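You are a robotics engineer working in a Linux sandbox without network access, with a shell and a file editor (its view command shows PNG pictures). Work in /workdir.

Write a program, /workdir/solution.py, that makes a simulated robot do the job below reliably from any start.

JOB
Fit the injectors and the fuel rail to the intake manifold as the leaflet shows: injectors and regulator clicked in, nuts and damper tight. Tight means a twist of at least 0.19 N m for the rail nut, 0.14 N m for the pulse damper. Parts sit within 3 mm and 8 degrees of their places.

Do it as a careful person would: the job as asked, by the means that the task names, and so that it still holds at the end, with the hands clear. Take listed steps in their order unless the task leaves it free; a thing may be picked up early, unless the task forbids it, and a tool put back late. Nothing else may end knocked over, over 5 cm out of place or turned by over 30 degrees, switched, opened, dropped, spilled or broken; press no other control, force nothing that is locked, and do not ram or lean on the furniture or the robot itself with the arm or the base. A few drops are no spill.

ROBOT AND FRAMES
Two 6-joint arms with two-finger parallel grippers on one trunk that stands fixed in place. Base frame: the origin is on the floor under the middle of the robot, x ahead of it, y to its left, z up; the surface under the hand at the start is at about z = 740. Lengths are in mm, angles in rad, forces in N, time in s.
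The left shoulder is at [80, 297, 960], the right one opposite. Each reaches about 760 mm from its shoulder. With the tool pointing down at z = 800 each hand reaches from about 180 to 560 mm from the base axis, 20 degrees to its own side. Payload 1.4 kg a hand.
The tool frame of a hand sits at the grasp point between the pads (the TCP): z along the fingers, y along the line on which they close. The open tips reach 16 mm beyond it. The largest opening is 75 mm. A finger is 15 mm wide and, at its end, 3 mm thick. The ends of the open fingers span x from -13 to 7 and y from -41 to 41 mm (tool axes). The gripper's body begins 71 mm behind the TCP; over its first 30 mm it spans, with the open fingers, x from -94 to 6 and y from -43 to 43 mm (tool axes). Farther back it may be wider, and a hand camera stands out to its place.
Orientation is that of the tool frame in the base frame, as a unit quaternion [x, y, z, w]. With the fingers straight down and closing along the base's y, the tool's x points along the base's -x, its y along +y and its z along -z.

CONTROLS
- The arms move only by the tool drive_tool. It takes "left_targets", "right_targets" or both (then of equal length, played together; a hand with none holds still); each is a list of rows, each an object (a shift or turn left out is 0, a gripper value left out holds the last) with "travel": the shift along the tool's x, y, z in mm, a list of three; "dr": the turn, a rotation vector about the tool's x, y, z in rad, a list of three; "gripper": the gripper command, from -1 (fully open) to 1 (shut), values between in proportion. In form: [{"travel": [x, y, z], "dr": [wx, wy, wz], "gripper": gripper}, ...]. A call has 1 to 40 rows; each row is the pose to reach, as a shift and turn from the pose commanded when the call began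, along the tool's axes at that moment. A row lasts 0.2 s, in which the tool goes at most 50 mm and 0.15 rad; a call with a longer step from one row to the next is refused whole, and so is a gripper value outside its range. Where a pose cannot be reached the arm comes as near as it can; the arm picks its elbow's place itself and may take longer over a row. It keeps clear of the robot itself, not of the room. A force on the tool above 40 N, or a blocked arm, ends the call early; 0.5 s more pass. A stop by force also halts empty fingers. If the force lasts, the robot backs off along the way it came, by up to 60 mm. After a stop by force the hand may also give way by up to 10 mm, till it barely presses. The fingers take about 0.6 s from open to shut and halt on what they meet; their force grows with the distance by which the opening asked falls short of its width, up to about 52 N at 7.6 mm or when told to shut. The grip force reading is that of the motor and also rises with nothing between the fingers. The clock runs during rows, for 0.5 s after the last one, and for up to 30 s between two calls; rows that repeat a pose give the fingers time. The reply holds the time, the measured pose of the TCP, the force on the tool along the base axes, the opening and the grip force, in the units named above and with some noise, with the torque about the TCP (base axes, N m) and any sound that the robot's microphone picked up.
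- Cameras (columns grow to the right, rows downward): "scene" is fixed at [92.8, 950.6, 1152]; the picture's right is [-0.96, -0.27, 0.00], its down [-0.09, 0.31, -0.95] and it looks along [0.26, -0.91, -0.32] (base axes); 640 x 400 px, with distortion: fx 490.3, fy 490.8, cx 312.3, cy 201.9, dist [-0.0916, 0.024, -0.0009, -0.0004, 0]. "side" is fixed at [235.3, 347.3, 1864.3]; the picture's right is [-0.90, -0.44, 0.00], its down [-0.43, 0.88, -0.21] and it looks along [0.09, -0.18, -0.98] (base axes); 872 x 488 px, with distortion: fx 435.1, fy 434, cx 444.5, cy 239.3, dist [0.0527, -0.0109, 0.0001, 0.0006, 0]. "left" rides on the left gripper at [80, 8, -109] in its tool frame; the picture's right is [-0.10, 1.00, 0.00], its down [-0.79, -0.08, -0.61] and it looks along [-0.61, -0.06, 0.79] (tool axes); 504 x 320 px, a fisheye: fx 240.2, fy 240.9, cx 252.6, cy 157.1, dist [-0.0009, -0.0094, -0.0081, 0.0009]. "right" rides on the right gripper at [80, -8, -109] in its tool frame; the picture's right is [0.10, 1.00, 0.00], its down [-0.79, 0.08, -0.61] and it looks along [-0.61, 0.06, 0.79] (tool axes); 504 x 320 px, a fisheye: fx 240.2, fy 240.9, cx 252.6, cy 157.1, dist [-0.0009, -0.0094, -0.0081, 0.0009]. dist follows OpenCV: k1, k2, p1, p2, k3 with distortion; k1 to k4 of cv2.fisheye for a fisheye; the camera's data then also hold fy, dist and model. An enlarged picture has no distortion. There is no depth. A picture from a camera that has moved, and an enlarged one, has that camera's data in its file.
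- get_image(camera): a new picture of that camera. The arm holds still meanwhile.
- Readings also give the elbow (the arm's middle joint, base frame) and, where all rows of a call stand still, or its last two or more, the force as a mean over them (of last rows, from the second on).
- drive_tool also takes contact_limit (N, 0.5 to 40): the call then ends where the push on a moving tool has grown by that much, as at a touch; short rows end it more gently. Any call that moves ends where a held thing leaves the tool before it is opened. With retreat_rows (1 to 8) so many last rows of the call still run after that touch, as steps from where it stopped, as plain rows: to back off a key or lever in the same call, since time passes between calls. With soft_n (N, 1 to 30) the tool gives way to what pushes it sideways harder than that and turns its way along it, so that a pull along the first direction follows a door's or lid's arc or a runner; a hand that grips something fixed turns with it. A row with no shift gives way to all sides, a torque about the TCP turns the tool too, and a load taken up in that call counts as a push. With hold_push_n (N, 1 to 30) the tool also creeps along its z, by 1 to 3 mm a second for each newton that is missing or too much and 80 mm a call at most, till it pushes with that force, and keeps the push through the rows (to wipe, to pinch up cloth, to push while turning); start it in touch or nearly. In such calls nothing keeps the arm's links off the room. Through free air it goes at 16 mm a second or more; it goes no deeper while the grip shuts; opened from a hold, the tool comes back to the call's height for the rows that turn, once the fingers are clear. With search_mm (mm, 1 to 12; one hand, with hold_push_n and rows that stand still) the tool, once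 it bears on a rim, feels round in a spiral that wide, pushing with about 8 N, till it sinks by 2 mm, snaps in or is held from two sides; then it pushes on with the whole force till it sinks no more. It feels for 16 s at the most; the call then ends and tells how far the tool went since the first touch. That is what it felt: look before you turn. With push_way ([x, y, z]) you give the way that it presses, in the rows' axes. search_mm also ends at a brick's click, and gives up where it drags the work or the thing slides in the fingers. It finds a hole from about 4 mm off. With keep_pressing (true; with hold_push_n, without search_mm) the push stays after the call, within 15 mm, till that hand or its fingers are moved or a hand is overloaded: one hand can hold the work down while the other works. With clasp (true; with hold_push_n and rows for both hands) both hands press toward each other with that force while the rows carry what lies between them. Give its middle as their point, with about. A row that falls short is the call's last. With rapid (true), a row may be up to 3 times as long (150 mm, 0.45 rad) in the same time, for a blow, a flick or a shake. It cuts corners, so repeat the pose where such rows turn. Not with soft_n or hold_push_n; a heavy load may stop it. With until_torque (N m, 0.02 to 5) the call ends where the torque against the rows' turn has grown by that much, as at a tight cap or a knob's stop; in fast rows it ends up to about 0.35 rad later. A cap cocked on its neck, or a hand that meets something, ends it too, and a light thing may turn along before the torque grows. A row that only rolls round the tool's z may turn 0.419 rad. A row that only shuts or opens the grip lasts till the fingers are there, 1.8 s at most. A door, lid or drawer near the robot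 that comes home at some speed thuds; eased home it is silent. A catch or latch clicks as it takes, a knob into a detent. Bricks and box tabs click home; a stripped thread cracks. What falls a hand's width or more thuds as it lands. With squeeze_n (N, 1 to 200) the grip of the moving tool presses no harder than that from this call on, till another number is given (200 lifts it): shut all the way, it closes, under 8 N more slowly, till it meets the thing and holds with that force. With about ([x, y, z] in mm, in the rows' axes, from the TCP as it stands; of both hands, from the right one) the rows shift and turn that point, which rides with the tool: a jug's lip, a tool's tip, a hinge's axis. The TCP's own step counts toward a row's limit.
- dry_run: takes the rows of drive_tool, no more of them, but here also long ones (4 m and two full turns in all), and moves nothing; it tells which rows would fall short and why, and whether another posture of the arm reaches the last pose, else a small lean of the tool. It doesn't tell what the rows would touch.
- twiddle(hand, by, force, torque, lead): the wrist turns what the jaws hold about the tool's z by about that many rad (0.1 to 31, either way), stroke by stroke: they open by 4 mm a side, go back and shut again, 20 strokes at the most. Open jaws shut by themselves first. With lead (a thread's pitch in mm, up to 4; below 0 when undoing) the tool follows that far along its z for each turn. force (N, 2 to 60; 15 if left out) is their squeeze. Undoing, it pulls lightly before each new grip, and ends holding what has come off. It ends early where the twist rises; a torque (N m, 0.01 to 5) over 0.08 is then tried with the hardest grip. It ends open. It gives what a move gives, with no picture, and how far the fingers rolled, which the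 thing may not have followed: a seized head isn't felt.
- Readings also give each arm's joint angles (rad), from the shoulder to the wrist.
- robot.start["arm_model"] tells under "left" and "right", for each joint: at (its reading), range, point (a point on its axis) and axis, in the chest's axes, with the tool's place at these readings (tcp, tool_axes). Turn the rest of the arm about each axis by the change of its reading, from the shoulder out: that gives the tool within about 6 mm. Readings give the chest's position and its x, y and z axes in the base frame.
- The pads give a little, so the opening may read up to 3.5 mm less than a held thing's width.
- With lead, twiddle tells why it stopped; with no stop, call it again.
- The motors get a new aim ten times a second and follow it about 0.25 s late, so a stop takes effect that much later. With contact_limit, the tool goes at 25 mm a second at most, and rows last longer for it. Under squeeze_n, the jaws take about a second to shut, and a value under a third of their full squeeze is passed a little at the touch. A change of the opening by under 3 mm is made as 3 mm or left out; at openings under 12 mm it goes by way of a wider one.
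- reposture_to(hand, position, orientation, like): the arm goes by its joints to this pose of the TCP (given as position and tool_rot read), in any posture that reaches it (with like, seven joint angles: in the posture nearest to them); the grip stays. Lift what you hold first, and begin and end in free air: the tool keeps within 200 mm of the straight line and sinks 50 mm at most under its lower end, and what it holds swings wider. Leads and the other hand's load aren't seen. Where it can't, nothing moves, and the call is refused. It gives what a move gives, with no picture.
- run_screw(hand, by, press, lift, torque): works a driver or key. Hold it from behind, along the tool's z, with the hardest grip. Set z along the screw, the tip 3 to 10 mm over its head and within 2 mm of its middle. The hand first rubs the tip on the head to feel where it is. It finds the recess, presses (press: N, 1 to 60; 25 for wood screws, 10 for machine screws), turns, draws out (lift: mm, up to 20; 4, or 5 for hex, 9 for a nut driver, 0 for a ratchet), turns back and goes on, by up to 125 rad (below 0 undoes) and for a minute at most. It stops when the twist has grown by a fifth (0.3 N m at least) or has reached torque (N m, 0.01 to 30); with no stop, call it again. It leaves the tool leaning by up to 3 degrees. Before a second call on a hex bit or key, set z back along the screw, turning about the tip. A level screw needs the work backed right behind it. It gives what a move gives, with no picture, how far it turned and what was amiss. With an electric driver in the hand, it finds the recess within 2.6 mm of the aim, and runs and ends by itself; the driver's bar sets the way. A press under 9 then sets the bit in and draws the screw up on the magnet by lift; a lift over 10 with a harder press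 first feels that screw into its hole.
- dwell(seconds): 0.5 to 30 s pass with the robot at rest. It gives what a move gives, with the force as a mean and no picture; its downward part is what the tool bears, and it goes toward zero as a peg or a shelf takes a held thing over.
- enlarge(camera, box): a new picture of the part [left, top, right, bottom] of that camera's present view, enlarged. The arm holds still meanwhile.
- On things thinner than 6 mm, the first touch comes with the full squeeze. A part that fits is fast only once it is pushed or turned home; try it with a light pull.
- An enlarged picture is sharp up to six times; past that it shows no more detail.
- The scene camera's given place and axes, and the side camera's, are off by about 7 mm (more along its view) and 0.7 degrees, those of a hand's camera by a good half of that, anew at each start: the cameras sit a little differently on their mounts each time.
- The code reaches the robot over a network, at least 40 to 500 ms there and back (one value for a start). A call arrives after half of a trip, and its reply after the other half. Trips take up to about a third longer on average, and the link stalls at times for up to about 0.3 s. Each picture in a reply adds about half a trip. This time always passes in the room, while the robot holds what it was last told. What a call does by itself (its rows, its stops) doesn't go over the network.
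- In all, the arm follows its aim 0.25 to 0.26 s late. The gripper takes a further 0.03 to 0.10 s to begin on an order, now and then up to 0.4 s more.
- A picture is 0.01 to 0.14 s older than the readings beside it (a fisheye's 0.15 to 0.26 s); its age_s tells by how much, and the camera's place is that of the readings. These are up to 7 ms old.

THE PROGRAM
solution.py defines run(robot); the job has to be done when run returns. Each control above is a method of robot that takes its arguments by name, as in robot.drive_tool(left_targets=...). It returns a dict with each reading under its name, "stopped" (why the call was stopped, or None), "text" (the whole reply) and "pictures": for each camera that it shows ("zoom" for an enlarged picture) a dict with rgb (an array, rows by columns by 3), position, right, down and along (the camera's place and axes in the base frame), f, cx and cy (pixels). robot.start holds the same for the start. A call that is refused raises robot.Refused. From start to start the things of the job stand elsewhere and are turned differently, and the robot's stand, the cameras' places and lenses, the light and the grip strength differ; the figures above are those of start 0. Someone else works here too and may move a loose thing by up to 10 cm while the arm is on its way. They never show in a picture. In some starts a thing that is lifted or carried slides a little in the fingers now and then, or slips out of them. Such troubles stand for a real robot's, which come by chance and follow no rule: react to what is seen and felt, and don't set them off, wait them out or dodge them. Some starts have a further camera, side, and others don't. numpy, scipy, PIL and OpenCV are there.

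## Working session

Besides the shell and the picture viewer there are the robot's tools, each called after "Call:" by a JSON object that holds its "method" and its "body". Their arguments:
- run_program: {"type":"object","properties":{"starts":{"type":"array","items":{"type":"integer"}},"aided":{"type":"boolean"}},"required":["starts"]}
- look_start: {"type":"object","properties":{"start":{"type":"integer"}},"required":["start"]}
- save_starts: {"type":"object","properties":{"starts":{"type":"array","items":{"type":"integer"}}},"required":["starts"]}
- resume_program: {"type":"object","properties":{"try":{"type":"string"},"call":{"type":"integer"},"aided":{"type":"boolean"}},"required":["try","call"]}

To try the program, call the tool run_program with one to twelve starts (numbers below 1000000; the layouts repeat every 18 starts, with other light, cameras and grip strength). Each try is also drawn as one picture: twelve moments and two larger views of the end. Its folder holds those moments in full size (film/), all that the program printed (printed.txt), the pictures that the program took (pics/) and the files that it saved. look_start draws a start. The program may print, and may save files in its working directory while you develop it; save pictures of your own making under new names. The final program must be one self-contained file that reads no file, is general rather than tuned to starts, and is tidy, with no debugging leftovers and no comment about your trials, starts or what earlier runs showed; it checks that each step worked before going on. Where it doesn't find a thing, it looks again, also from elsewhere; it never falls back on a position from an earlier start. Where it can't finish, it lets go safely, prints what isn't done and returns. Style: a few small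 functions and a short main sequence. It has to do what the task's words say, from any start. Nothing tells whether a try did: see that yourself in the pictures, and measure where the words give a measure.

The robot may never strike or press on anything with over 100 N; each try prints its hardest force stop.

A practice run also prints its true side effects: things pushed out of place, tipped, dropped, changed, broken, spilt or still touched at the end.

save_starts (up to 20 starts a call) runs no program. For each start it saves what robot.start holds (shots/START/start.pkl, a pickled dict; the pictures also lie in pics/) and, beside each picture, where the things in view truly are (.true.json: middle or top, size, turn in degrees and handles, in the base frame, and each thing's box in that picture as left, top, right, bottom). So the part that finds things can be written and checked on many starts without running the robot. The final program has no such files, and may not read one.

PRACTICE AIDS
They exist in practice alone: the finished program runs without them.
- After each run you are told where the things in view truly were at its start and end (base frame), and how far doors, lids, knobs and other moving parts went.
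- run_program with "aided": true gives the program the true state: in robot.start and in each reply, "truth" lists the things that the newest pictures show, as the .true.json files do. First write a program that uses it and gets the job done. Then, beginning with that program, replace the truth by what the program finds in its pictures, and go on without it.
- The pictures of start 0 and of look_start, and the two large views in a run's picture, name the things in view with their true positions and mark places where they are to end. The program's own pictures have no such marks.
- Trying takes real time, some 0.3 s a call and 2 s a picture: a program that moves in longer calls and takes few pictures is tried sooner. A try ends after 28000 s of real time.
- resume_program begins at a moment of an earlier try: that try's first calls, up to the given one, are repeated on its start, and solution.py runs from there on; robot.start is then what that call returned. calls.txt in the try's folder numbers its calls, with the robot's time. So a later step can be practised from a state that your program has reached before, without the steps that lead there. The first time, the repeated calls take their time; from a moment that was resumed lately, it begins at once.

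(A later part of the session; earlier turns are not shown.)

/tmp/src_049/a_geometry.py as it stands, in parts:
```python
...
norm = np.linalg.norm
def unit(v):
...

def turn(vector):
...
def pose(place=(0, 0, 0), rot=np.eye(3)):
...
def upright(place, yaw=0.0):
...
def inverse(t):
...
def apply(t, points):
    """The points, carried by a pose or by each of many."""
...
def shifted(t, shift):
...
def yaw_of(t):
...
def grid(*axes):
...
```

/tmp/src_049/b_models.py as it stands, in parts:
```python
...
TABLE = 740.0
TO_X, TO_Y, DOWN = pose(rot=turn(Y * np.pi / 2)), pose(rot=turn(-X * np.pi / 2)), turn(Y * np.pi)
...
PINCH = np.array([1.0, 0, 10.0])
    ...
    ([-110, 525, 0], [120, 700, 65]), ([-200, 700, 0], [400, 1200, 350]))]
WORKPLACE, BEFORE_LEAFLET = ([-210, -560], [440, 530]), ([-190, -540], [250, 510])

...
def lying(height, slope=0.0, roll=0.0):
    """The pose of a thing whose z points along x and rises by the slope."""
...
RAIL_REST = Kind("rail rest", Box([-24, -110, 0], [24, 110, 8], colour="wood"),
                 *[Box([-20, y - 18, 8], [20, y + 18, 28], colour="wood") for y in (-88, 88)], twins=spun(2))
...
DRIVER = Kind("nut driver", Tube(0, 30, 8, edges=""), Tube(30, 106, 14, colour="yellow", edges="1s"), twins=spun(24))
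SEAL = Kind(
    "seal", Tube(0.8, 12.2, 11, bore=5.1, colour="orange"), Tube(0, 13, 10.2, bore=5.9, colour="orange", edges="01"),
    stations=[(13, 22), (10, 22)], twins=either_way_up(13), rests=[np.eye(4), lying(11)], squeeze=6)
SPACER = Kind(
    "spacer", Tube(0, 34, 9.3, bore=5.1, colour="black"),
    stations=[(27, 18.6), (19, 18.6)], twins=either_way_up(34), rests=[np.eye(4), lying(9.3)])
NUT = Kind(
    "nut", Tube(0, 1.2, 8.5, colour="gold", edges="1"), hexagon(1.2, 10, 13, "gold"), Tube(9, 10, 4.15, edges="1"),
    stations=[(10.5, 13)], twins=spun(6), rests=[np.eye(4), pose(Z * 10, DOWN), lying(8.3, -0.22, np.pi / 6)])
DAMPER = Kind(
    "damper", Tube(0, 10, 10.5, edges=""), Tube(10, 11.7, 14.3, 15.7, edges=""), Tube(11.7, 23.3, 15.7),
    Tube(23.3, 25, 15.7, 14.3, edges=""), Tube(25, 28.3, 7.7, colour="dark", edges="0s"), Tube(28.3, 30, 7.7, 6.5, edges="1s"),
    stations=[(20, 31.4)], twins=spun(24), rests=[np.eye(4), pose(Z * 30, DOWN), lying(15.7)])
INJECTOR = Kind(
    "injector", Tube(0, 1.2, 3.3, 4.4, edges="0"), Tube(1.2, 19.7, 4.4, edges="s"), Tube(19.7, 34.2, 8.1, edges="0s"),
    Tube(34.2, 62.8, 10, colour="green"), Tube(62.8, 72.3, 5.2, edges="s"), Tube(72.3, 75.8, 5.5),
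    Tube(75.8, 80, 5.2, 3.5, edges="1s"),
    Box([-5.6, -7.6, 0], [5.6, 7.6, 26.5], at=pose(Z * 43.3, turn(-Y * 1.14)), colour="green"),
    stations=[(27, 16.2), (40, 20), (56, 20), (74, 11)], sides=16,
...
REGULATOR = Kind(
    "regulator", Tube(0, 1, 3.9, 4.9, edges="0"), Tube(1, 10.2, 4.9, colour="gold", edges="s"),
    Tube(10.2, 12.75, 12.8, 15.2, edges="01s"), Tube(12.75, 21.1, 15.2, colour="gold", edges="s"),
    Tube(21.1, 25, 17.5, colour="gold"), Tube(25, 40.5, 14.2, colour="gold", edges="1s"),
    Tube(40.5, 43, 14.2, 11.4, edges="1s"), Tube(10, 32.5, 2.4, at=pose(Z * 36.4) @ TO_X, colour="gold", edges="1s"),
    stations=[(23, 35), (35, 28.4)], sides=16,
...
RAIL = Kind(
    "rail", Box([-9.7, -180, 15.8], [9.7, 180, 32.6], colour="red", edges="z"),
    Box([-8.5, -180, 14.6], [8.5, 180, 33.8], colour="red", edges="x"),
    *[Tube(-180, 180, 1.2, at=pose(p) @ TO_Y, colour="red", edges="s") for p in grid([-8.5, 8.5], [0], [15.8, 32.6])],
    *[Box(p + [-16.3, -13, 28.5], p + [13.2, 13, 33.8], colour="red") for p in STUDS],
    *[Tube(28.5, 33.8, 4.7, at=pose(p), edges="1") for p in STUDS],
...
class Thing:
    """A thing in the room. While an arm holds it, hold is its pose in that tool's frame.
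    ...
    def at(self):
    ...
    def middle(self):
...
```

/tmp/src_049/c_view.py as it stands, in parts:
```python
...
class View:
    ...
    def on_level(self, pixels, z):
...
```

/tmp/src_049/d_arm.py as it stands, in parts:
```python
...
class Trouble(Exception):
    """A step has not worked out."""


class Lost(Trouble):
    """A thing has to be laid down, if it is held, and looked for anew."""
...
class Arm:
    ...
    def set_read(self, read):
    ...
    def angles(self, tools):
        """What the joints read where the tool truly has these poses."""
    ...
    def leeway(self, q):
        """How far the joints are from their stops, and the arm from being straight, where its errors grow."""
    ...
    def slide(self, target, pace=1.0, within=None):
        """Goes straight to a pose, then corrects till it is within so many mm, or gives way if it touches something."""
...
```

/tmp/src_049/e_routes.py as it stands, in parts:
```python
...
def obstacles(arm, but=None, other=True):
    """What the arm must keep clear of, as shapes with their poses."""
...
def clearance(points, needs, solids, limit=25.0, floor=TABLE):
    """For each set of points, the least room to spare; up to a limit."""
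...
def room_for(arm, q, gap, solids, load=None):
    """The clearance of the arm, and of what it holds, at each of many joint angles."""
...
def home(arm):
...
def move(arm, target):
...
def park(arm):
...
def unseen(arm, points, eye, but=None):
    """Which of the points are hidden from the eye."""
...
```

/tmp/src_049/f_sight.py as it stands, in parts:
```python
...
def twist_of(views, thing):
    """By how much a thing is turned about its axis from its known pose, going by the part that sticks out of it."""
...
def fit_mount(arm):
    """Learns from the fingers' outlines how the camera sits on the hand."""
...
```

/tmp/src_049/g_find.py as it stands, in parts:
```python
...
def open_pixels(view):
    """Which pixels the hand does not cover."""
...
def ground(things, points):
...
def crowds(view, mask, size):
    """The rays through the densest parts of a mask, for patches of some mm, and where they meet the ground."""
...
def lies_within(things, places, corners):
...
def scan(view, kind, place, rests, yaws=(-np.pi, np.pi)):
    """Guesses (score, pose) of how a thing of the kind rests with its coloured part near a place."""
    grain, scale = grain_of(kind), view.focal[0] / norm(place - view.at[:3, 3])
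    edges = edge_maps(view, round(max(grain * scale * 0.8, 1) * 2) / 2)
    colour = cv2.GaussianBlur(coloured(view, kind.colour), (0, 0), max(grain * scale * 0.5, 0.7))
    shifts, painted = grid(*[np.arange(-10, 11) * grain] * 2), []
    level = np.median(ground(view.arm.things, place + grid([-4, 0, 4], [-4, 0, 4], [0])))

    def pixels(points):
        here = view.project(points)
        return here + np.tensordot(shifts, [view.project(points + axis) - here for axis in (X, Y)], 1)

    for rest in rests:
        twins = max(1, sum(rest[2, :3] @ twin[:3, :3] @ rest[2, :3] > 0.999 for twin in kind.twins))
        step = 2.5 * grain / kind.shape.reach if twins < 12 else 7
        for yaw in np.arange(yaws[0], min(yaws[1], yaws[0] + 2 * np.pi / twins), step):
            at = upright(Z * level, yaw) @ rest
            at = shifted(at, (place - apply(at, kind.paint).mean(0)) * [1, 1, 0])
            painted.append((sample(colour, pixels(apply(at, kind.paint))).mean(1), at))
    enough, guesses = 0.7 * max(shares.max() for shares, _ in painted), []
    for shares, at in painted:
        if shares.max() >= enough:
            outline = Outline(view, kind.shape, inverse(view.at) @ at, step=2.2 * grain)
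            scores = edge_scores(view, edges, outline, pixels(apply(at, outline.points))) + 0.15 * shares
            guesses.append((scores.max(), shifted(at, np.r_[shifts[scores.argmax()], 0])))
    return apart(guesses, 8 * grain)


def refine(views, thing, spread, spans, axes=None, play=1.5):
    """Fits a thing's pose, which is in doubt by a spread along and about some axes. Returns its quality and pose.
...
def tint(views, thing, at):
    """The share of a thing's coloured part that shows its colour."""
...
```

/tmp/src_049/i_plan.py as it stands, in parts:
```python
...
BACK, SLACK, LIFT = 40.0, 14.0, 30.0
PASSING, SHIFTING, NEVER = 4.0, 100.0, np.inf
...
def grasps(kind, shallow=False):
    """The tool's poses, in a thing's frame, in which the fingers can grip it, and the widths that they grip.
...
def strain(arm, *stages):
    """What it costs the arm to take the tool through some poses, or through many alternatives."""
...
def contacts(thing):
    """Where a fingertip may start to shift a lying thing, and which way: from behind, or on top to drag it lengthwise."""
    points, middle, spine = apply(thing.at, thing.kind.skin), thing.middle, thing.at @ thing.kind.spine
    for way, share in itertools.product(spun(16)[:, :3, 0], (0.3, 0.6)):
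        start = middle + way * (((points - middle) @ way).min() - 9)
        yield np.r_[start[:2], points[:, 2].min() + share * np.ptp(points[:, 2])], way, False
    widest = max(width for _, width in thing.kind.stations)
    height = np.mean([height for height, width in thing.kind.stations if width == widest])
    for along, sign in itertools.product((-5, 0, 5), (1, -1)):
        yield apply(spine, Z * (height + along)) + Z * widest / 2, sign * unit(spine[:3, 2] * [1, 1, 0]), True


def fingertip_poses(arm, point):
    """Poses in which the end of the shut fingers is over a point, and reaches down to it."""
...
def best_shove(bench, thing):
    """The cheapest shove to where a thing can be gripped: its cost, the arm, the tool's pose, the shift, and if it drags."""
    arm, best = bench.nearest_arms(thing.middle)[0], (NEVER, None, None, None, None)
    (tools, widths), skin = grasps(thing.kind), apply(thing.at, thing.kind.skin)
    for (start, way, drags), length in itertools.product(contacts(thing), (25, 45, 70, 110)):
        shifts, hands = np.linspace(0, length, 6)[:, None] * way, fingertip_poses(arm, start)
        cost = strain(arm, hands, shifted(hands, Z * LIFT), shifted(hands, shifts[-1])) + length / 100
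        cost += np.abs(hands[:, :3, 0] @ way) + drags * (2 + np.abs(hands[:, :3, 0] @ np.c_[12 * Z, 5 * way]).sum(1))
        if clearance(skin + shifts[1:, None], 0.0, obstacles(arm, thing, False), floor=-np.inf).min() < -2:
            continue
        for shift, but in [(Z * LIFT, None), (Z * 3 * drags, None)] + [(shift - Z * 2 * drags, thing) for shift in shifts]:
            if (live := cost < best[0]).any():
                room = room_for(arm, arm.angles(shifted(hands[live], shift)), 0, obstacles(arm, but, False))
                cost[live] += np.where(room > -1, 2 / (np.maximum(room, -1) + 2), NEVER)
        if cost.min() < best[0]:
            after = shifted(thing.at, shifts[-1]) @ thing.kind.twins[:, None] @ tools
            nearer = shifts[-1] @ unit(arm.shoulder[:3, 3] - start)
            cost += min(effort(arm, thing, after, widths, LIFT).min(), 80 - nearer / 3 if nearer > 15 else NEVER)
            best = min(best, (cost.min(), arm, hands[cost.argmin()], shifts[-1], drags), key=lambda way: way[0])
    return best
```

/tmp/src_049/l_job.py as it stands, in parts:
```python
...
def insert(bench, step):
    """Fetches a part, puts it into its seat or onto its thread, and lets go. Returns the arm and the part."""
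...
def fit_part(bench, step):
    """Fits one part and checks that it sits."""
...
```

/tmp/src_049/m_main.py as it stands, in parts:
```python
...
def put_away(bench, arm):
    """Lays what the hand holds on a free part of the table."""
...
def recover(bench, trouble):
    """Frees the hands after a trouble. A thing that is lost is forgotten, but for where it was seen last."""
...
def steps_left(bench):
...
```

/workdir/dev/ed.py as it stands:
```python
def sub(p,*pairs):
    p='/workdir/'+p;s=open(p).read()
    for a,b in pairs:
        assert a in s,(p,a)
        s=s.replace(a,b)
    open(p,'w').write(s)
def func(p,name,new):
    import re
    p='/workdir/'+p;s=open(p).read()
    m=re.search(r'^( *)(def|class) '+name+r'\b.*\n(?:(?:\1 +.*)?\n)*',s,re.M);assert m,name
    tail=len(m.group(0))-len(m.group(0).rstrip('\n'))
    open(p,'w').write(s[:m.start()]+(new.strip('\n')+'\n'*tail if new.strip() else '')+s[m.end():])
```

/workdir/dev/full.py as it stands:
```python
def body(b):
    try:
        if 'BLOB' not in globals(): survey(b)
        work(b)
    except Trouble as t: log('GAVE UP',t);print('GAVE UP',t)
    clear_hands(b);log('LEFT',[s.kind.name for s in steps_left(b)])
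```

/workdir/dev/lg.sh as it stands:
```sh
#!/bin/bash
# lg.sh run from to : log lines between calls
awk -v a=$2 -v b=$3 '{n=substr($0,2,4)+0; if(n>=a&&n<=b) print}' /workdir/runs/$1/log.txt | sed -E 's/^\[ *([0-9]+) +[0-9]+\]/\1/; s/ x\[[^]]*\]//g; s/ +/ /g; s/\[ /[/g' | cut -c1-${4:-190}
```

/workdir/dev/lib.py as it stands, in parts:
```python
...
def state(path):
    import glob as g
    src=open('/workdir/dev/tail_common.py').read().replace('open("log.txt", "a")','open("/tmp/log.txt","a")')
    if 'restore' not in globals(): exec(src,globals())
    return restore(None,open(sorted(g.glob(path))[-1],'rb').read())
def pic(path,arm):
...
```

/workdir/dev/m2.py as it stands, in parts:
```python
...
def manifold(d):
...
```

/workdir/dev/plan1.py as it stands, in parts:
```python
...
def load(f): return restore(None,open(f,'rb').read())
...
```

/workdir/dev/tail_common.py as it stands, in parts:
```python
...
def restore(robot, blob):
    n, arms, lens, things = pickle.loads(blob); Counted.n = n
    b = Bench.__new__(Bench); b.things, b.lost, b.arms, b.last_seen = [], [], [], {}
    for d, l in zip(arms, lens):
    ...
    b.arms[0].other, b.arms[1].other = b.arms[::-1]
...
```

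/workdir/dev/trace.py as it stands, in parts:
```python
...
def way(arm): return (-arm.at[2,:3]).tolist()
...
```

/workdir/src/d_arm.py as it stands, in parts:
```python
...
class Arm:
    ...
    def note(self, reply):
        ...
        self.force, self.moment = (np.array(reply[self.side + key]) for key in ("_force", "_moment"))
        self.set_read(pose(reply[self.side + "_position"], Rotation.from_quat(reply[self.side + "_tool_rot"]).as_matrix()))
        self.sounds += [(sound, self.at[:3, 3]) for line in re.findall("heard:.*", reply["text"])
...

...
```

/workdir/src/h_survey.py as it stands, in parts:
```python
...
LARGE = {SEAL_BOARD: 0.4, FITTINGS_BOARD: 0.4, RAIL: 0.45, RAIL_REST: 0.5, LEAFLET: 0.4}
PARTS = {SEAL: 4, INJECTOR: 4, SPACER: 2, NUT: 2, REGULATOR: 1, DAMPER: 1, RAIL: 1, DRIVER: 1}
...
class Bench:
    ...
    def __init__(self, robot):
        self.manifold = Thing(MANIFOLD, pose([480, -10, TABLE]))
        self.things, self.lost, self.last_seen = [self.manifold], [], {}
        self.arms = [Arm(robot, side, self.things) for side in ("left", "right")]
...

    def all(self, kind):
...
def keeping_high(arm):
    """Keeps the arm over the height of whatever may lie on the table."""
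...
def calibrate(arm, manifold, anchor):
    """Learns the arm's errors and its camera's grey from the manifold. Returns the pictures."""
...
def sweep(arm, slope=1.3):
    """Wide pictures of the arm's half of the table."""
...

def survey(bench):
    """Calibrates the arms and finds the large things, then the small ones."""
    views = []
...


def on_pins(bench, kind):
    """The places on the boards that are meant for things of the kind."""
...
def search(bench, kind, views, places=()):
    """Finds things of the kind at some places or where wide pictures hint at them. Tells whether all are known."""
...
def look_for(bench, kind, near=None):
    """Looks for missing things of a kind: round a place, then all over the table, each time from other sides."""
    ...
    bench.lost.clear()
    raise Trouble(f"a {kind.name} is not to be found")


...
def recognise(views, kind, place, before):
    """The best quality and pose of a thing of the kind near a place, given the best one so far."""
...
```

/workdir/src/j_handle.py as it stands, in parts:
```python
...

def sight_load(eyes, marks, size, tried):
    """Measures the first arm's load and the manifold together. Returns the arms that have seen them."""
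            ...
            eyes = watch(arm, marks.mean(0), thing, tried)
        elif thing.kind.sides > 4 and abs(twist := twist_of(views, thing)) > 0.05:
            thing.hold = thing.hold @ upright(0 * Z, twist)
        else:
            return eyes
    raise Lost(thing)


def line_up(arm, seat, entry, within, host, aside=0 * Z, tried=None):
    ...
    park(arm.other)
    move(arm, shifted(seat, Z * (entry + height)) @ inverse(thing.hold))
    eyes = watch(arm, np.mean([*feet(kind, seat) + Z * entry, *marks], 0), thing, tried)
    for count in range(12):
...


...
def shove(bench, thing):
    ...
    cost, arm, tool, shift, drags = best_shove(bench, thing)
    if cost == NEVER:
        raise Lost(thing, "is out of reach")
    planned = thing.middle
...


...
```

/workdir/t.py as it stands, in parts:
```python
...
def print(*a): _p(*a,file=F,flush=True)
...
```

```bash
cd /workdir && cat > /tmp/t8.py <<'E'
import sys;sys.path.insert(0,'dev')
from lib import *
import lib,time
b=state('runs/049_start70/st/0894_trouble.pkl')
thing=[x for x in b.all(INJECTOR) if not x.fitted][0];arm=b.arms[0]
M=inverse(b.manifold.at)
for h in (15,27,36,43,50,56):
    r0=4.4 if h<19 else 8.1 if h<34 else 10
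    start=apply(thing.at,Z*h)+Z*r0
    hands=fingertip_poses(arm,start);hands=hands[strain(arm,hands,shifted(hands,Z*LIFT))<NEVER]
    q=arm.angles(shifted(hands,Z*3))
    rs=np.array([room_for(arm,q,0,[o]) for o in obstacles(arm,None,False)])
    names=[t.kind.name for t in b.things]+['stand']+['room']*4
    for i in np.argsort(-rs.min(0))[:3]:
        o=np.argsort(rs[:,i])[:3]
        print(h,[(names[k],float(rs[k,i].round(1))) for k in o],hands[i][:3,2],q[i],arm.leeway(q[i]).round(2))
for sh in (False,True):
    tools,widths=grasps(INJECTOR,sh);T=thing.at@tools
    ok=strain(arm,T,T@pose(-Z*BACK),shifted(T,Z*LIFT))<NEVER
    for sl in (14,8):
        r=np.full(len(T),-99.)
        for w in np.unique(widths):
            l=ok&(widths==w)
            if l.any(): r[l]=room_for(arm,arm.angles(T[l]),round(w+sl),obstacles(arm,thing,False))
        for i in np.argsort(-r)[:3]: print(sh,sl,ok.sum(),r[i].round(1),widths[i],apply(tools[i],PINCH).round(),T[i][:3,2],arm.angles(T[i]))
E
OMP_NUM_THREADS=1 python3 /tmp/t8.py | sed 's/np.float64//g; s/array//g'
```

```text
15 [('manifold', -5.1), ('seal board', -2.8), ('injector', 1.9)] [ 0.43 -0.7  -0.57] [0.04 1.31 0.77 0.5  0.8  1.  ] 0.17
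15 [('manifold', -5.2), ('seal board', -5.2), ('fittings board', -5.2)] [ 0.7  -0.61 -0.36] [ 0.11  1.29  1.13 -0.28  0.76 -0.61] 0.35
15 [('manifold', -5.2), ('seal board', -5.2), ('fittings board', -5.2)] [ 0.49 -0.79 -0.36] [ 0.08  1.19  1.32 -0.2   0.98  1.61] 0.32
27 [('manifold', -3.2), ('seal board', -3.2), ('fittings board', -3.2)] [ 0.96 -0.12 -0.25] [-0.03  1.2   1.6  -0.93  0.1  -1.17] 0.58
27 [('manifold', -3.2), ('seal board', -3.2), ('fittings board', -3.2)] [ 0.72 -0.64 -0.25] [-0.01  1.2   1.57 -0.84  0.7   1.41] 0.57
27 [('manifold', -3.2), ('seal board', -3.2), ('fittings board', -3.2)] [ 0.5  -0.83 -0.25] [ 0.08  1.26  1.35 -0.48  1.05  1.65] 0.25
36 [('manifold', 0.0), ('injector', 4.1), ('fittings board', 25.0)] [ 0.33 -0.57 -0.75] [-0.05  1.33  0.63  0.78  0.59  1.86] 0.09
36 [('manifold', -0.1), ('injector', 2.8), ('fittings board', 23.4)] [ 0.42 -0.38 -0.83] [-0.11  1.26  0.77  0.66  0.34  1.75] 0.16
36 [('manifold', -1.4), ('injector', 2.3), ('fittings board', 23.1)] [ 0.46 -0.06 -0.89] [-0.07  1.32  0.64  0.75  0.04 -1.72] 0.1
43 [('manifold', -1.5), ('injector', 2.6), ('fittings board', 23.3)] [ 0.51 -0.24 -0.83] [-0.17  1.25  0.79  0.56  0.16  1.44] 0.17
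43 [('manifold', -1.6), ('injector', 2.5), ('fittings board', 23.3)] [ 0.51  0.25 -0.83] [-0.18  1.3   0.68  0.71 -0.33 -1.73] 0.12
43 [('manifold', -1.7), ('injector', 1.8), ('fittings board', 22.7)] [ 0.46  0.07 -0.89] [-0.12  1.33  0.62  0.78 -0.12 -1.83] 0.09
50 [('manifold', -1.1), ('injector', 2.9), ('fittings board', 23.7)] [ 0.56  0.08 -0.83] [-0.13  1.25  0.82  0.55 -0.15 -1.62] 0.19
50 [('manifold', -1.2), ('injector', 2.9), ('fittings board', 23.7)] [ 0.56 -0.09 -0.83] [-0.24  1.31  0.7   0.58 -0.04  1.35] 0.13
50 [('manifold', -1.5), ('injector', 2.9), ('fittings board', 23.3)] [ 0.51 -0.25 -0.83] [-0.19  1.34  0.6   0.67  0.15  1.23] 0.08
56 [('manifold', -2.2), ('injector', 2.6), ('fittings board', 23.2)] [ 0.56  0.08 -0.83] [-0.14  1.33  0.63  0.66 -0.15 -1.42] 0.09
56 [('manifold', -2.8), ('injector', 2.9), ('fittings board', 23.6)] [ 0.56  0.08 -0.83] [-0.14  1.28  0.76  0.58 -0.15 -1.62] 0.16
56 [('manifold', -3.0), ('injector', 2.9), ('fittings board', 23.6)] [ 0.56 -0.09 -0.83] [-0.24  1.34  0.63  0.61 -0.04  1.35] 0.09
False 14 81 -5.7 11.0 [ 0.  0. 74.] [ 0.86  0.25 -0.44] [-0.38  1.44  0.88 -0.15 -0.59  1.14]
False 14 81 -7.9 16.2 [ 0.  0. 27.] [ 0.86  0.25 -0.44] [-0.33  1.29  1.24 -0.36 -0.54  1.18]
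False 14 81 -8.4 11.0 [ 0.  0. 74.] [ 0.92 -0.04 -0.4 ] [-0.31  1.3   1.26 -0.52 -0.24  1.23]
False 8 81 -3.0 11.0 [ 0.  0. 74.] [ 0.86  0.25 -0.44] [-0.38  1.44  0.88 -0.15 -0.59  1.14]
False 8 81 -6.6 20.0 [ 0.  0. 40.] [ 0.86  0.25 -0.44] [-0.34  1.32  1.15 -0.31 -0.55  1.17]
False 8 81 -6.8 20.0 [ 0.  0. 56.] [ 0.86  0.25 -0.44] [-0.36  1.37  1.04 -0.24 -0.57  1.16]
True 14 573 -3.4 11.0 [ 3. -2. 74.] [ 0.84  0.08 -0.53] [-0.34  1.31  1.07 -0.16 -0.36  1.11]
True 14 573 -3.6 11.0 [ 3. -2. 74.] [ 0.8   0.22 -0.55] [-0.37  1.42  0.8   0.09 -0.52  1.05]
True 14 573 -3.9 16.2 [ 3. -2. 27.] [ 0.73  0.18 -0.65] [-0.29  1.24  1.06  0.09 -0.4   1.03]
True 8 573 -3.3 20.0 [ 3. -2. 56.] [ 0.78  0.04 -0.63] [-0.3   1.24  1.08 -0.01 -0.27  1.05]
True 8 573 -3.4 20.0 [ 3. -2. 40.] [ 0.73  0.18 -0.65] [-0.31  1.29  0.96  0.15 -0.41  1.02]
True 8 573 -3.5 20.0 [ 3. -2. 56.] [ 0.73  0.18 -0.65] [-0.33  1.36  0.81  0.24 -0.42  1.  ]
```

```bash
cd /workdir && dev/lg.sh 049_start70 0 1300 | grep -E "inspect injector \[7[0-9][0-9]\. 2[0-9][0-9]|SURVEY|LOOK_FOR|TROUBLE" | head -24; python3 mont.py /tmp/m.png 4 0.6 $(for n in $(dev/lg.sh 049_start70 0 1300 | grep -E "inspect injector \[7[0-9][0-9]\. 2[0-9][0-9]" | awk '{printf "%04d\n",$1}' | head -8); do ls runs/049_start70/ov/${n}_insp*; done)
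```

```text
122 inspect injector [727. 207. 751.] 0.23 [214.2 153. 10.6] z[-0.38 -0.93 0. ]
137 LOOK_FOR injector None
165 inspect injector [733. 205. 751.] 0.24 [143.2 147.2 12.8] z[0.76 -0.65 0.03]
203 inspect injector [724. 208. 751.] 0.23 [219.5 68.4 5. ] z[-0.62 0.78 0.12]
230 inspect injector [731. 208. 751.] 0.25 [145.1 145. 12.2] z[0.75 -0.66 0.03]
262 inspect injector [724. 207. 751.] 0.23 [206.9 153.2 18. ] z[-0.36 -0.93 -0.04]
287 inspect injector [732. 207. 751.] 0.67 [145.6 144.5 11.5] z[0.51 -0.86 -0.01]
287 SURVEY {} [537.06 96.76 740. ] cpu 94s mem 326M
894 TROUBLE the injector is out of reach <shove <fetch <insert <fit_part <carry_out <work
900 LOOK_FOR injector [710.09 211.02 750.35]
914 inspect injector [710. 211. 752.] 0.67 [145.3 148.6 10.2] z[0.52 -0.86 -0.01]
914 TROUBLE the injector is out of reach <shove <fetch <insert <fit_part <carry_out <work
918 LOOK_FOR injector [710.04 215.4 749.78]
931 inspect injector [710. 215. 752.] 0.27 [151.4 133.1 38.2] z[0.69 -0.47 -0.56]
940 inspect injector [720. 208. 751.] 0.24 [161.6 148.3 17.7] z[0.55 -0.82 -0.17]
950 inspect injector [703. 238. 780.] 0.19 [165. 173.4 11.4] z[-0. -1. -0.02]
963 inspect injector [725. 206. 751.] 0.25 [215.8 147.7 5.5] z[-0.47 -0.88 0.06]
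991 inspect injector [720. 207. 751.] 0.62 [144.5 149.1 11.2] z[0.51 -0.86 -0.01]
1001 inspect injector [702. 239. 780.] 0.12 [130.3 149.7 12.5] z[0.99 -0.12 -0.02]
1026 inspect injector [729. 209. 751.] 0.27 [145.7 135.1 9.7] z[0.82 -0.58 0.04]
1049 inspect injector [725. 204. 751.] 0.25 [212.9 149.2 6.3] z[-0.43 -0.9 0.06]
1074 inspect injector [728. 208. 751.] 0.27 [214.9 71. 5.3] z[-0.6 0.79 0.15]
1114 inspect injector [724. 205. 751.] 0.23 [160.8 148.5 5.6] z[0.56 -0.83 0.06]
1139 inspect injector [729. 210. 751.] 0.36 [144.9 134.2 7.6] z[0.83 -0.55 -0.08]
```

View /tmp/m.png

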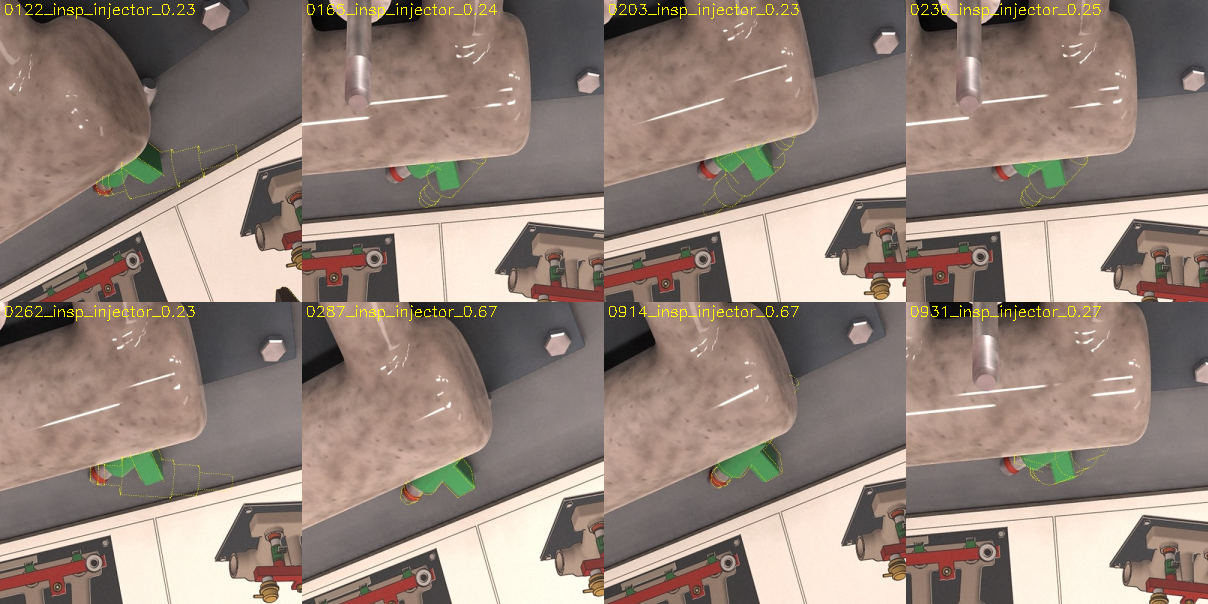

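```bash
cd /workdir && cat > /tmp/e3.py <<'E'
import sys;sys.path.insert(0,'dev')
from ed import *
func('src/g_find.py','blots','''
def bare_pixels(view, level, corners, step):
    """Which pixels look at a level, between some corners, with nothing known in the way."""
    columns, rows = (np.arange((step - 1) / 2, size, step) for size in view.size)
    points = view.on_level(grid(rows, columns)[:, ::-1], level)
    bare = lies_within(view.arm.things, points, corners)
    bare[bare] = ~unseen(view.arm, points[bare], view.at[:3, 3])
    return cv2.resize(bare.reshape(len(rows), -1).astype(np.float32), view.size) * open_pixels(view)


def blots(view, kind):
    """The places on the bare table where the picture shows edges; a grey thing has no colour to tell it by."""
    bare = cv2.erode(bare_pixels(view, TABLE + 1, BEFORE_LEAFLET, 4), np.ones((13, 13)))
    rays, hits = crowds(view, bare * (norm(np.array(np.gradient(view.smooth.mean(-1))), axis=0) > 0.05), 0.4 * kind.shape.reach)
    return (hits + rays * kind.shape.middle[2] / rays[:, 2:])[:3]
''')
sub('src/g_find.py',
('''    level = np.median(ground(view.arm.things, place + grid([-4, 0, 4], [-4, 0, 4], [0])))
''','''    level = np.median(ground(view.arm.things, place + grid([-4, 0, 4], [-4, 0, 4], [0])))
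    if view.model != "fisheye":
        bare = bare_pixels(view, level + 10, WORKPLACE, 12)
        edges, colour = edges * bare, colour * bare + 0.6 * (1 - bare)
'''))
E
python3 /tmp/e3.py; cat > /tmp/t9.py <<'E'
import sys;sys.path.insert(0,'dev')
from lib import *
import lib,time,re
run='runs/049_start70'
b=state(run+'/st/0287_survey.pkl')
M=inverse(b.manifold.at)
b.things[:]=[t for t in b.things if not(t.kind is INJECTOR and t.middle[0]>690 and t.middle[1]<300)]
P=np.array([712,209,750.]);arm=b.arms[0];arm.gap=75;arm.wander[:]=0;b.arms[1].set_read(home(b.arms[1]))
fs=sorted(glob.glob(run+'/pics/*_zoom.json'),key=lambda f:int(os.path.basename(f).split('_')[0]));k=0
for f in fs:
    d=json.load(open(f));e=np.array(d['position']);a=np.array(d['along'])
    if e[1]<0 or norm(np.cross(P-e,a))>45 or d['f']<400: continue
    k+=1
    if k%2!=int(sys.argv[1]) or k>30: continue
    v=pic(f.replace('.json','.png'),arm);t=time.time()
    place=v.on_level([v.size/2],751)[0]
    q,at=recognise([v],INJECTOR,place,(0,None))
    print(os.path.basename(f),place.round(),f'{q:.2f}',(M@at)[:3,3].round(),(M@at)[:3,2],f'{time.time()-t:.1f}s',flush=True)
E
(OMP_NUM_THREADS=1 python3 /tmp/t9.py 0 > /tmp/o1 2>&1 &  OMP_NUM_THREADS=1 python3 /tmp/t9.py 1 > /tmp/o2 2>&1; wait); cat /tmp/o1 /tmp/o2
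```

```text
844_zoom.json [581. 225. 751.] 0.38 [26. 79. 64.] [ 0.16  0.99 -0.05] 1.9s
833_zoom.json [584. 227. 751.] 0.40 [38. 75. 65.] [ 0.17  0.97 -0.18] 1.8s
860_zoom.json [563. 226. 751.] 0.33 [-37. 123.  55.] [0.98 0.18 0.03] 1.9s
```

```bash
cd /workdir && python3 - <<'E'
s=open('/tmp/t9.py').read()
s=s.replace("""if e[1]<0 or norm(np.cross(P-e,a))>45 or d['f']<400: continue""","""l=np.array([d['right'],d['down'],d['along']])@(P-e);px=l[:2]/l[2]*d['f']+[d['cx'],d['cy']]
    if e[1]<0 or l[2]<0 or norm(px-252)>130 or l[2]>420: continue""")
open('/tmp/t9.py','w').write(s)
E
ls runs/049_start70/pics | wc -l; (OMP_NUM_THREADS=1 python3 /tmp/t9.py 0 > /tmp/o1 2>&1 &  OMP_NUM_THREADS=1 python3 /tmp/t9.py 1 > /tmp/o2 2>&1; wait); cat /tmp/o1 /tmp/o2
```

```text
1268
191_zoom.json [720. 223. 751.] 0.32 [143. 147.  13.] [ 0.77 -0.64  0.03] 1.7s
236_zoom.json [716. 206. 751.] 0.68 [145. 145.  12.] [ 0.51 -0.86 -0.03] 0.9s
300_zoom.json [715. 211. 751.] 0.68 [147. 145.  10.] [ 0.52 -0.86 -0.03] 0.9s
323_zoom.json [703. 232. 751.] 0.37 [167. 139.  10.] [ 0.57 -0.81 -0.16] 1.7s
914_zoom.json [654.  82. 751.] 0.52 [ 84. -32.  86.] [ 0.95  0.29 -0.07] 0.8s
964_zoom.json [726. 200. 751.] 0.72 [143. 148.  14.] [ 0.51 -0.86 -0.03] 0.8s
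970_zoom.json [717. 207. 751.] 0.66 [146. 145.  11.] [ 0.52 -0.86 -0.03] 0.9s
984_zoom.json [699. 236. 751.] 0.37 [166. 142.  12.] [ 0.56 -0.81 -0.17] 1.7s
991_zoom.json [716. 206. 751.] 0.65 [146. 146.  11.] [ 0.51 -0.86 -0.03] 0.9s
997_zoom.json [716. 199. 751.] 0.62 [146. 146.  11.] [ 0.51 -0.86 -0.02] 0.9s
1010_zoom.json [795. 225. 751.] 0.14 [216. 126.   9.] [1.   0.04 0.03] 0.9s
1020_zoom.json [713. 226. 751.] 0.33 [146. 130.   9.] [ 0.84 -0.54 -0.06] 1.7s
1033_zoom.json [756. 143. 751.] 0.18 [240. 100.  10.] [ 0.41 -0.91 -0.04] 1.6s
1043_zoom.json [715. 211. 751.] 0.72 [144. 147.  13.] [ 0.51 -0.86 -0.02] 0.9s
1049_zoom.json [716. 207. 751.] 0.63 [146. 146.  12.] [ 0.51 -0.86 -0.03] 0.9s
146_zoom.json [719. 216. 751.] 0.64 [148. 145.   9.] [ 0.51 -0.86 -0.  ] 0.9s
233_zoom.json [710. 234. 751.] 0.31 [167. 139.  11.] [ 0.56 -0.81 -0.17] 1.8s
262_zoom.json [716. 226. 751.] 0.34 [143. 146.  14.] [ 0.75 -0.66 -0.02] 1.8s
320_zoom.json [718. 226. 751.] 0.38 [149. 138.   7.] [ 0.76 -0.64 -0.06] 1.8s
326_zoom.json [707. 212. 751.] 0.67 [146. 145.  11.] [ 0.5  -0.86 -0.03] 0.9s
925_zoom.json [653.  77. 751.] 0.53 [ 83. -39.  83.] [ 0.97  0.25 -0.08] 0.9s
967_zoom.json [699. 230. 751.] 0.35 [166. 142.  10.] [ 0.58 -0.81 -0.14] 1.8s
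981_zoom.json [719. 212. 751.] 0.72 [144. 147.  14.] [ 0.51 -0.86 -0.03] 0.9s
987_zoom.json [718. 207. 751.] 0.60 [148. 144.  10.] [ 0.51 -0.86 -0.  ] 0.9s
994_zoom.json [709. 227. 751.] 0.36 [164. 143.  12.] [ 0.55 -0.82 -0.16] 1.8s
1000_zoom.json [713. 229. 751.] 0.33 [162. 147.  14.] [ 0.54 -0.82 -0.17] 1.8s
1017_zoom.json [715. 219. 751.] 0.68 [147. 145.  10.] [ 0.5  -0.86 -0.01] 0.9s
1023_zoom.json [711. 207. 751.] 0.65 [145. 145.  13.] [ 0.51 -0.86 -0.04] 1.0s
1036_zoom.json [718. 222. 751.] 0.66 [145. 146.  12.] [ 0.51 -0.86 -0.01] 1.8s
1046_zoom.json [708. 228. 751.] 0.36 [166. 142.  12.] [ 0.57 -0.81 -0.17] 1.8s
```

```bash
cd /workdir && cat > /tmp/e4.py <<'E'
import sys;sys.path.insert(0,'dev')
from ed import *
sub('src/b_models.py',
('WORKPLACE, BEFORE_LEAFLET = ([-210, -560], [440, 530]), ([-190, -540], [250, 510])','WORKPLACE, INNER_TABLE = ([-197, -560], [440, 530]), ([-185, -540], [250, 510])'),
('rests=[np.eye(4), pose(Z * 10, DOWN), lying(8.3','rests=[np.eye(4), lying(8.3'),
('rests=[np.eye(4), pose(Z * 30, DOWN), lying(15.7)]','rests=[np.eye(4), lying(15.7)]'))
sub('src/g_find.py',('BEFORE_LEAFLET','INNER_TABLE'))
sub('src/i_plan.py',
('''    widest = max(width for _, width in thing.kind.stations)
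    height = np.mean([height for height, width in thing.kind.stations if width == widest])
    for along, sign in itertools.product((-5, 0, 5), (1, -1)):
''','''    widest = max(width for _, width in thing.kind.stations)
    height = np.mean([height for height, width in thing.kind.stations if width == widest])
    for along, sign in itertools.product((-10, -5, 0, 5), (1, -1)) if abs(spine[2, 2]) < 0.5 else ():
'''),
('''        if clearance(skin + shifts[1:, None], 0.0, obstacles(arm, thing, False), floor=-np.inf).min() < -2:
            continue
''','''        room = clearance(skin + shifts[1:, None], 0.0, obstacles(arm, thing, False), floor=-np.inf).min()
        if room < -2.8 or not lies_within(bench.things, skin + shifts[-1], INNER_TABLE).all():
            continue
'''),
('np.where(room > -1, 2 / (np.maximum(room, -1) + 2), NEVER)\n        if cost.min() < best[0]:','np.where(room > -2, 3 / (np.maximum(room, -2) + 2.5), NEVER)\n        if cost.min() < best[0]:'),
('80 - nearer / 3 if nearer > 15 else NEVER','80 - nearer / 3 if nearer > 10 else NEVER'))
sub('src/j_handle.py',
('''    if cost == NEVER:
        raise Lost(thing, "is out of reach")''','''    if cost == NEVER or thing.at[2, 2] > 0.9 and ground(bench.things, thing.middle) > TABLE + 10:
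        raise Lost(thing, "is out of reach")'''),
('''    move(arm, shifted(seat, Z * (entry + height)) @ inverse(thing.hold))
''','''    move(arm, shifted(seat, Z * (entry + height + 16)) @ inverse(thing.hold))
    arm.slide(shifted(seat, Z * (entry + height)) @ inverse(thing.hold), 0.5)
'''),
('''        elif thing.kind.sides > 4 and abs(twist := twist_of(views, thing)) > 0.05:
            thing.hold = thing.hold @ upright(0 * Z, twist)
        else:
            return eyes
''','''        elif thing.kind.sides > 4 and abs(twist := twist_of(views, thing)) > 0.05:
            thing.hold = thing.hold @ upright(0 * Z, twist)
        else:
            check_seal(thing, [view for view in views if view.model != "fisheye"])
            return eyes
'''),
('''def sight_load(''','''def check_seal(thing, views):
    """Makes sure that the seal under an injector is still in its port."""
    for seal in thing.arm.things if thing.kind is INJECTOR and len(views) > 1 else ():
        if seal.kind is SEAL and seal.fitted and norm(seal.middle - thing.at[:3, 3]) < 35:
            quality = refine(views, seal, [1, 1, 1, 0.1, 0.1, 0.01], [3, 1.5, 1], play=0.5)[0]
            if quality < 0.4 and tint(views, seal, seal.at) < 0.55:
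                seal.fitted = False
                raise Lost(seal, "has left its port")


def sight_load('''))
sub('src/h_survey.py',
('''    raise Trouble(f"a {kind.name} is not to be found")''','''    raise Trouble(f"no further {kind.name} is to be found", 3)'''),
('self.things, self.lost, self.last_seen = [self.manifold], [], {}','self.things, self.lost, self.last_seen, self.views = [self.manifold], [], {}, []'))
func('src/h_survey.py','survey','''
def get_bearings(bench):
    """Calibrates the arms that have not been yet, and keeps their wide pictures of the table."""
    for arm in bench.arms:
        with keeping_high(arm):
            park(arm)
    for arm in bench.arms:
        if all(view.arm is not arm for view in bench.views):
            fit_mount(arm)
            bench.views += calibrate(arm, bench.manifold, not bench.views) + sweep(arm)
            with keeping_high(arm):
                park(arm)


def survey(bench):
    """Finds the large things, then the small ones."""
    for kind in LARGE:
        if not bench.all(kind):
            search(bench, kind, bench.views)
    if not bench.all(RAIL_REST):
        bench.things += [Thing(RAIL_REST, upright([*rail.at[:2, 3], TABLE], yaw_of(rail.at)))
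                         for rail in bench.all(RAIL) if 8 < rail.at[2, 3] - TABLE < 30 and rail.at[2, 2] > 0.9]
    for kind in (DRIVER, SPACER, NUT, DAMPER, REGULATOR, SEAL, INJECTOR):
        if len(bench.all(kind)) < PARTS[kind]:
            search(bench, kind, bench.views, on_pins(bench, kind))
    for kind, count in PARTS.items():
        if len(bench.all(kind)) < count:
            with contextlib.suppress(Trouble):
                look_for(bench, kind)
''')
sub('src/d_arm.py',('''    """A step has not worked out."""
''','''    """A step has not worked out. The weight is how much of the patience for that step it takes."""

    def __init__(self, what, weight=1):
        super().__init__(what)
        self.weight = weight
'''))
func('src/m_main.py','carry_out','''
def fit_next(bench):
    """Fits the next part, once the hands are free for it and all such parts are known."""
    step = steps_left(bench)[0]
    for arm in bench.arms:
        if arm.load and arm.load.kind is not step.kind:
            put_away(bench, arm)
    if step.kind in bench.last_seen or all(thing.fitted for thing in bench.all(step.kind)):
        look_for(bench, step.kind, bench.last_seen.pop(step.kind, None))
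    fit_part(bench, step)
''')
func('src/m_main.py','work','''
def persist(bench, action):
    """Does an action, and tries it again after a trouble till there have been too many of them."""
    troubles = []
    while sum(trouble.weight for trouble in troubles) < 10:
        try:
            if troubles:
                recover(bench, troubles[-1])
            return action(bench)
        except Trouble as trouble:
            print(f"Trouble: {trouble}.")
            troubles.append(trouble)
    raise troubles[-1]


def work(bench):
    for _ in range(30):
        if steps_left(bench):
            persist(bench, fit_next)
''')
sub('src/m_main.py',('''        survey(bench)
''','''        persist(bench, get_bearings)
        persist(bench, survey)
'''))
sub('dev/full.py',("if 'BLOB' not in globals(): survey(b)","if 'BLOB' not in globals(): persist(b,get_bearings);persist(b,survey)"))
sub('dev/tail_common.py',("b.things, b.lost, b.arms, b.last_seen = [], [], [], {}","b.things, b.lost, b.arms, b.last_seen, b.views = [], [], [], {}, []"))
E
python3 /tmp/e4.py; cat > /tmp/t7.py <<'E'
import sys;sys.path.insert(0,'dev')
from lib import *
import lib,time
b=state('runs/049_start70/st/0894_trouble.pkl');t=[x for x in b.all(INJECTOR) if not x.fitted][0]
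if sys.argv[1]=='b': t.rest=shifted(t.rest,[-1,4,0])
for i in range(3):
    t0=time.time();r=best_shove(b,t);print(r[0],r[3],r[4],r[2] is not None and (apply(inverse(t.at),apply(r[2],[1,0,15.5])).round(),r[2][:3,2],b.arms[0].angles(r[2])),f'{time.time()-t0:.0f}s',flush=True)
    if r[0]>50: t.rest=shifted(t.rest,r[3])
    else: break
E
(OMP_NUM_THREADS=1 python3 /tmp/t7.py a > /tmp/o1 2>&1 &  OMP_NUM_THREADS=1 python3 /tmp/t7.py b > /tmp/o2 2>&1; wait); cat /tmp/o1 /tmp/o2
```

```text
inf None None False 20s
Traceback (most recent call last):
  File "/tmp/t7.py", line 8, in <module>
    if r[0]>50: t.rest=shifted(t.rest,r[3])
                       ~~~~~~~^^^^^^^^^^^^^
  File "/workdir/src/a_geometry.py", line 63, in shifted
    return pose(t[..., :3, 3] + shift, t[..., :3, :3])
                ~~~~~~~~~~~~~~^~~~~~~
TypeError: unsupported operand type(s) for +: 'float' and 'NoneType'
inf None None False 20s
Traceback (most recent call last):
  File "/tmp/t7.py", line 8, in <module>
    if r[0]>50: t.rest=shifted(t.rest,r[3])
                       ~~~~~~~^^^^^^^^^^^^^
  File "/workdir/src/a_geometry.py", line 63, in shifted
    return pose(t[..., :3, 3] + shift, t[..., :3, :3])
                ~~~~~~~~~~~~~~^~~~~~~
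TypeError: unsupported operand type(s) for +: 'float' and 'NoneType'
```

```bash
cd /workdir && cat > /tmp/e5.py <<'E'
import sys;sys.path.insert(0,'dev')
from ed import *
sub('src/i_plan.py',
('''    for along, sign in itertools.product((-10, -5, 0, 5), (1, -1)) if abs(spine[2, 2]) < 0.5 else ():
        yield apply(spine, Z * (height + along)) + Z * widest / 2, sign * unit(spine[:3, 2] * [1, 1, 0]), True
''','''    for along, back, aside in grid([-10, 0, 6], [0, np.pi], [0, -0.55, 0.55]) if abs(spine[2, 2]) < 0.5 else ():
        yield apply(spine, Z * (height + along)) + Z * widest / 2, turn(Z * (back + aside)) @ unit(spine[:3, 2] * [1, 1, 0]), True
'''))
sub('src/m_main.py',('''    step = steps_left(bench)[0]
    for arm in bench.arms:
        if arm.load and arm.load.kind is not step.kind:
            put_away(bench, arm)
    if step.kind in bench.last_seen or all(thing.fitted for thing in bench.all(step.kind)):
        look_for(bench, step.kind, bench.last_seen.pop(step.kind, None))
    fit_part(bench, step)
''','''    for step in steps_left(bench)[:1]:
        for arm in bench.arms:
            if arm.load and arm.load.kind is not step.kind:
                put_away(bench, arm)
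        if step.kind in bench.last_seen or all(thing.fitted for thing in bench.all(step.kind)):
            look_for(bench, step.kind, bench.last_seen.pop(step.kind, None))
        fit_part(bench, step)
'''),('''        if steps_left(bench):
            persist(bench, fit_next)''','''        persist(bench, fit_next)'''))
E
python3 /tmp/e5.py; sed -i 's/if r\[0\]>50:/if 50<r[0]<1e9:/' /tmp/t7.py; (OMP_NUM_THREADS=1 python3 /tmp/t7.py a > /tmp/o1 2>&1 &  OMP_NUM_THREADS=1 python3 /tmp/t7.py b > /tmp/o2 2>&1; wait); cat /tmp/o1 /tmp/o2
```

```text
inf None None False 27s
inf None None False 27s
```

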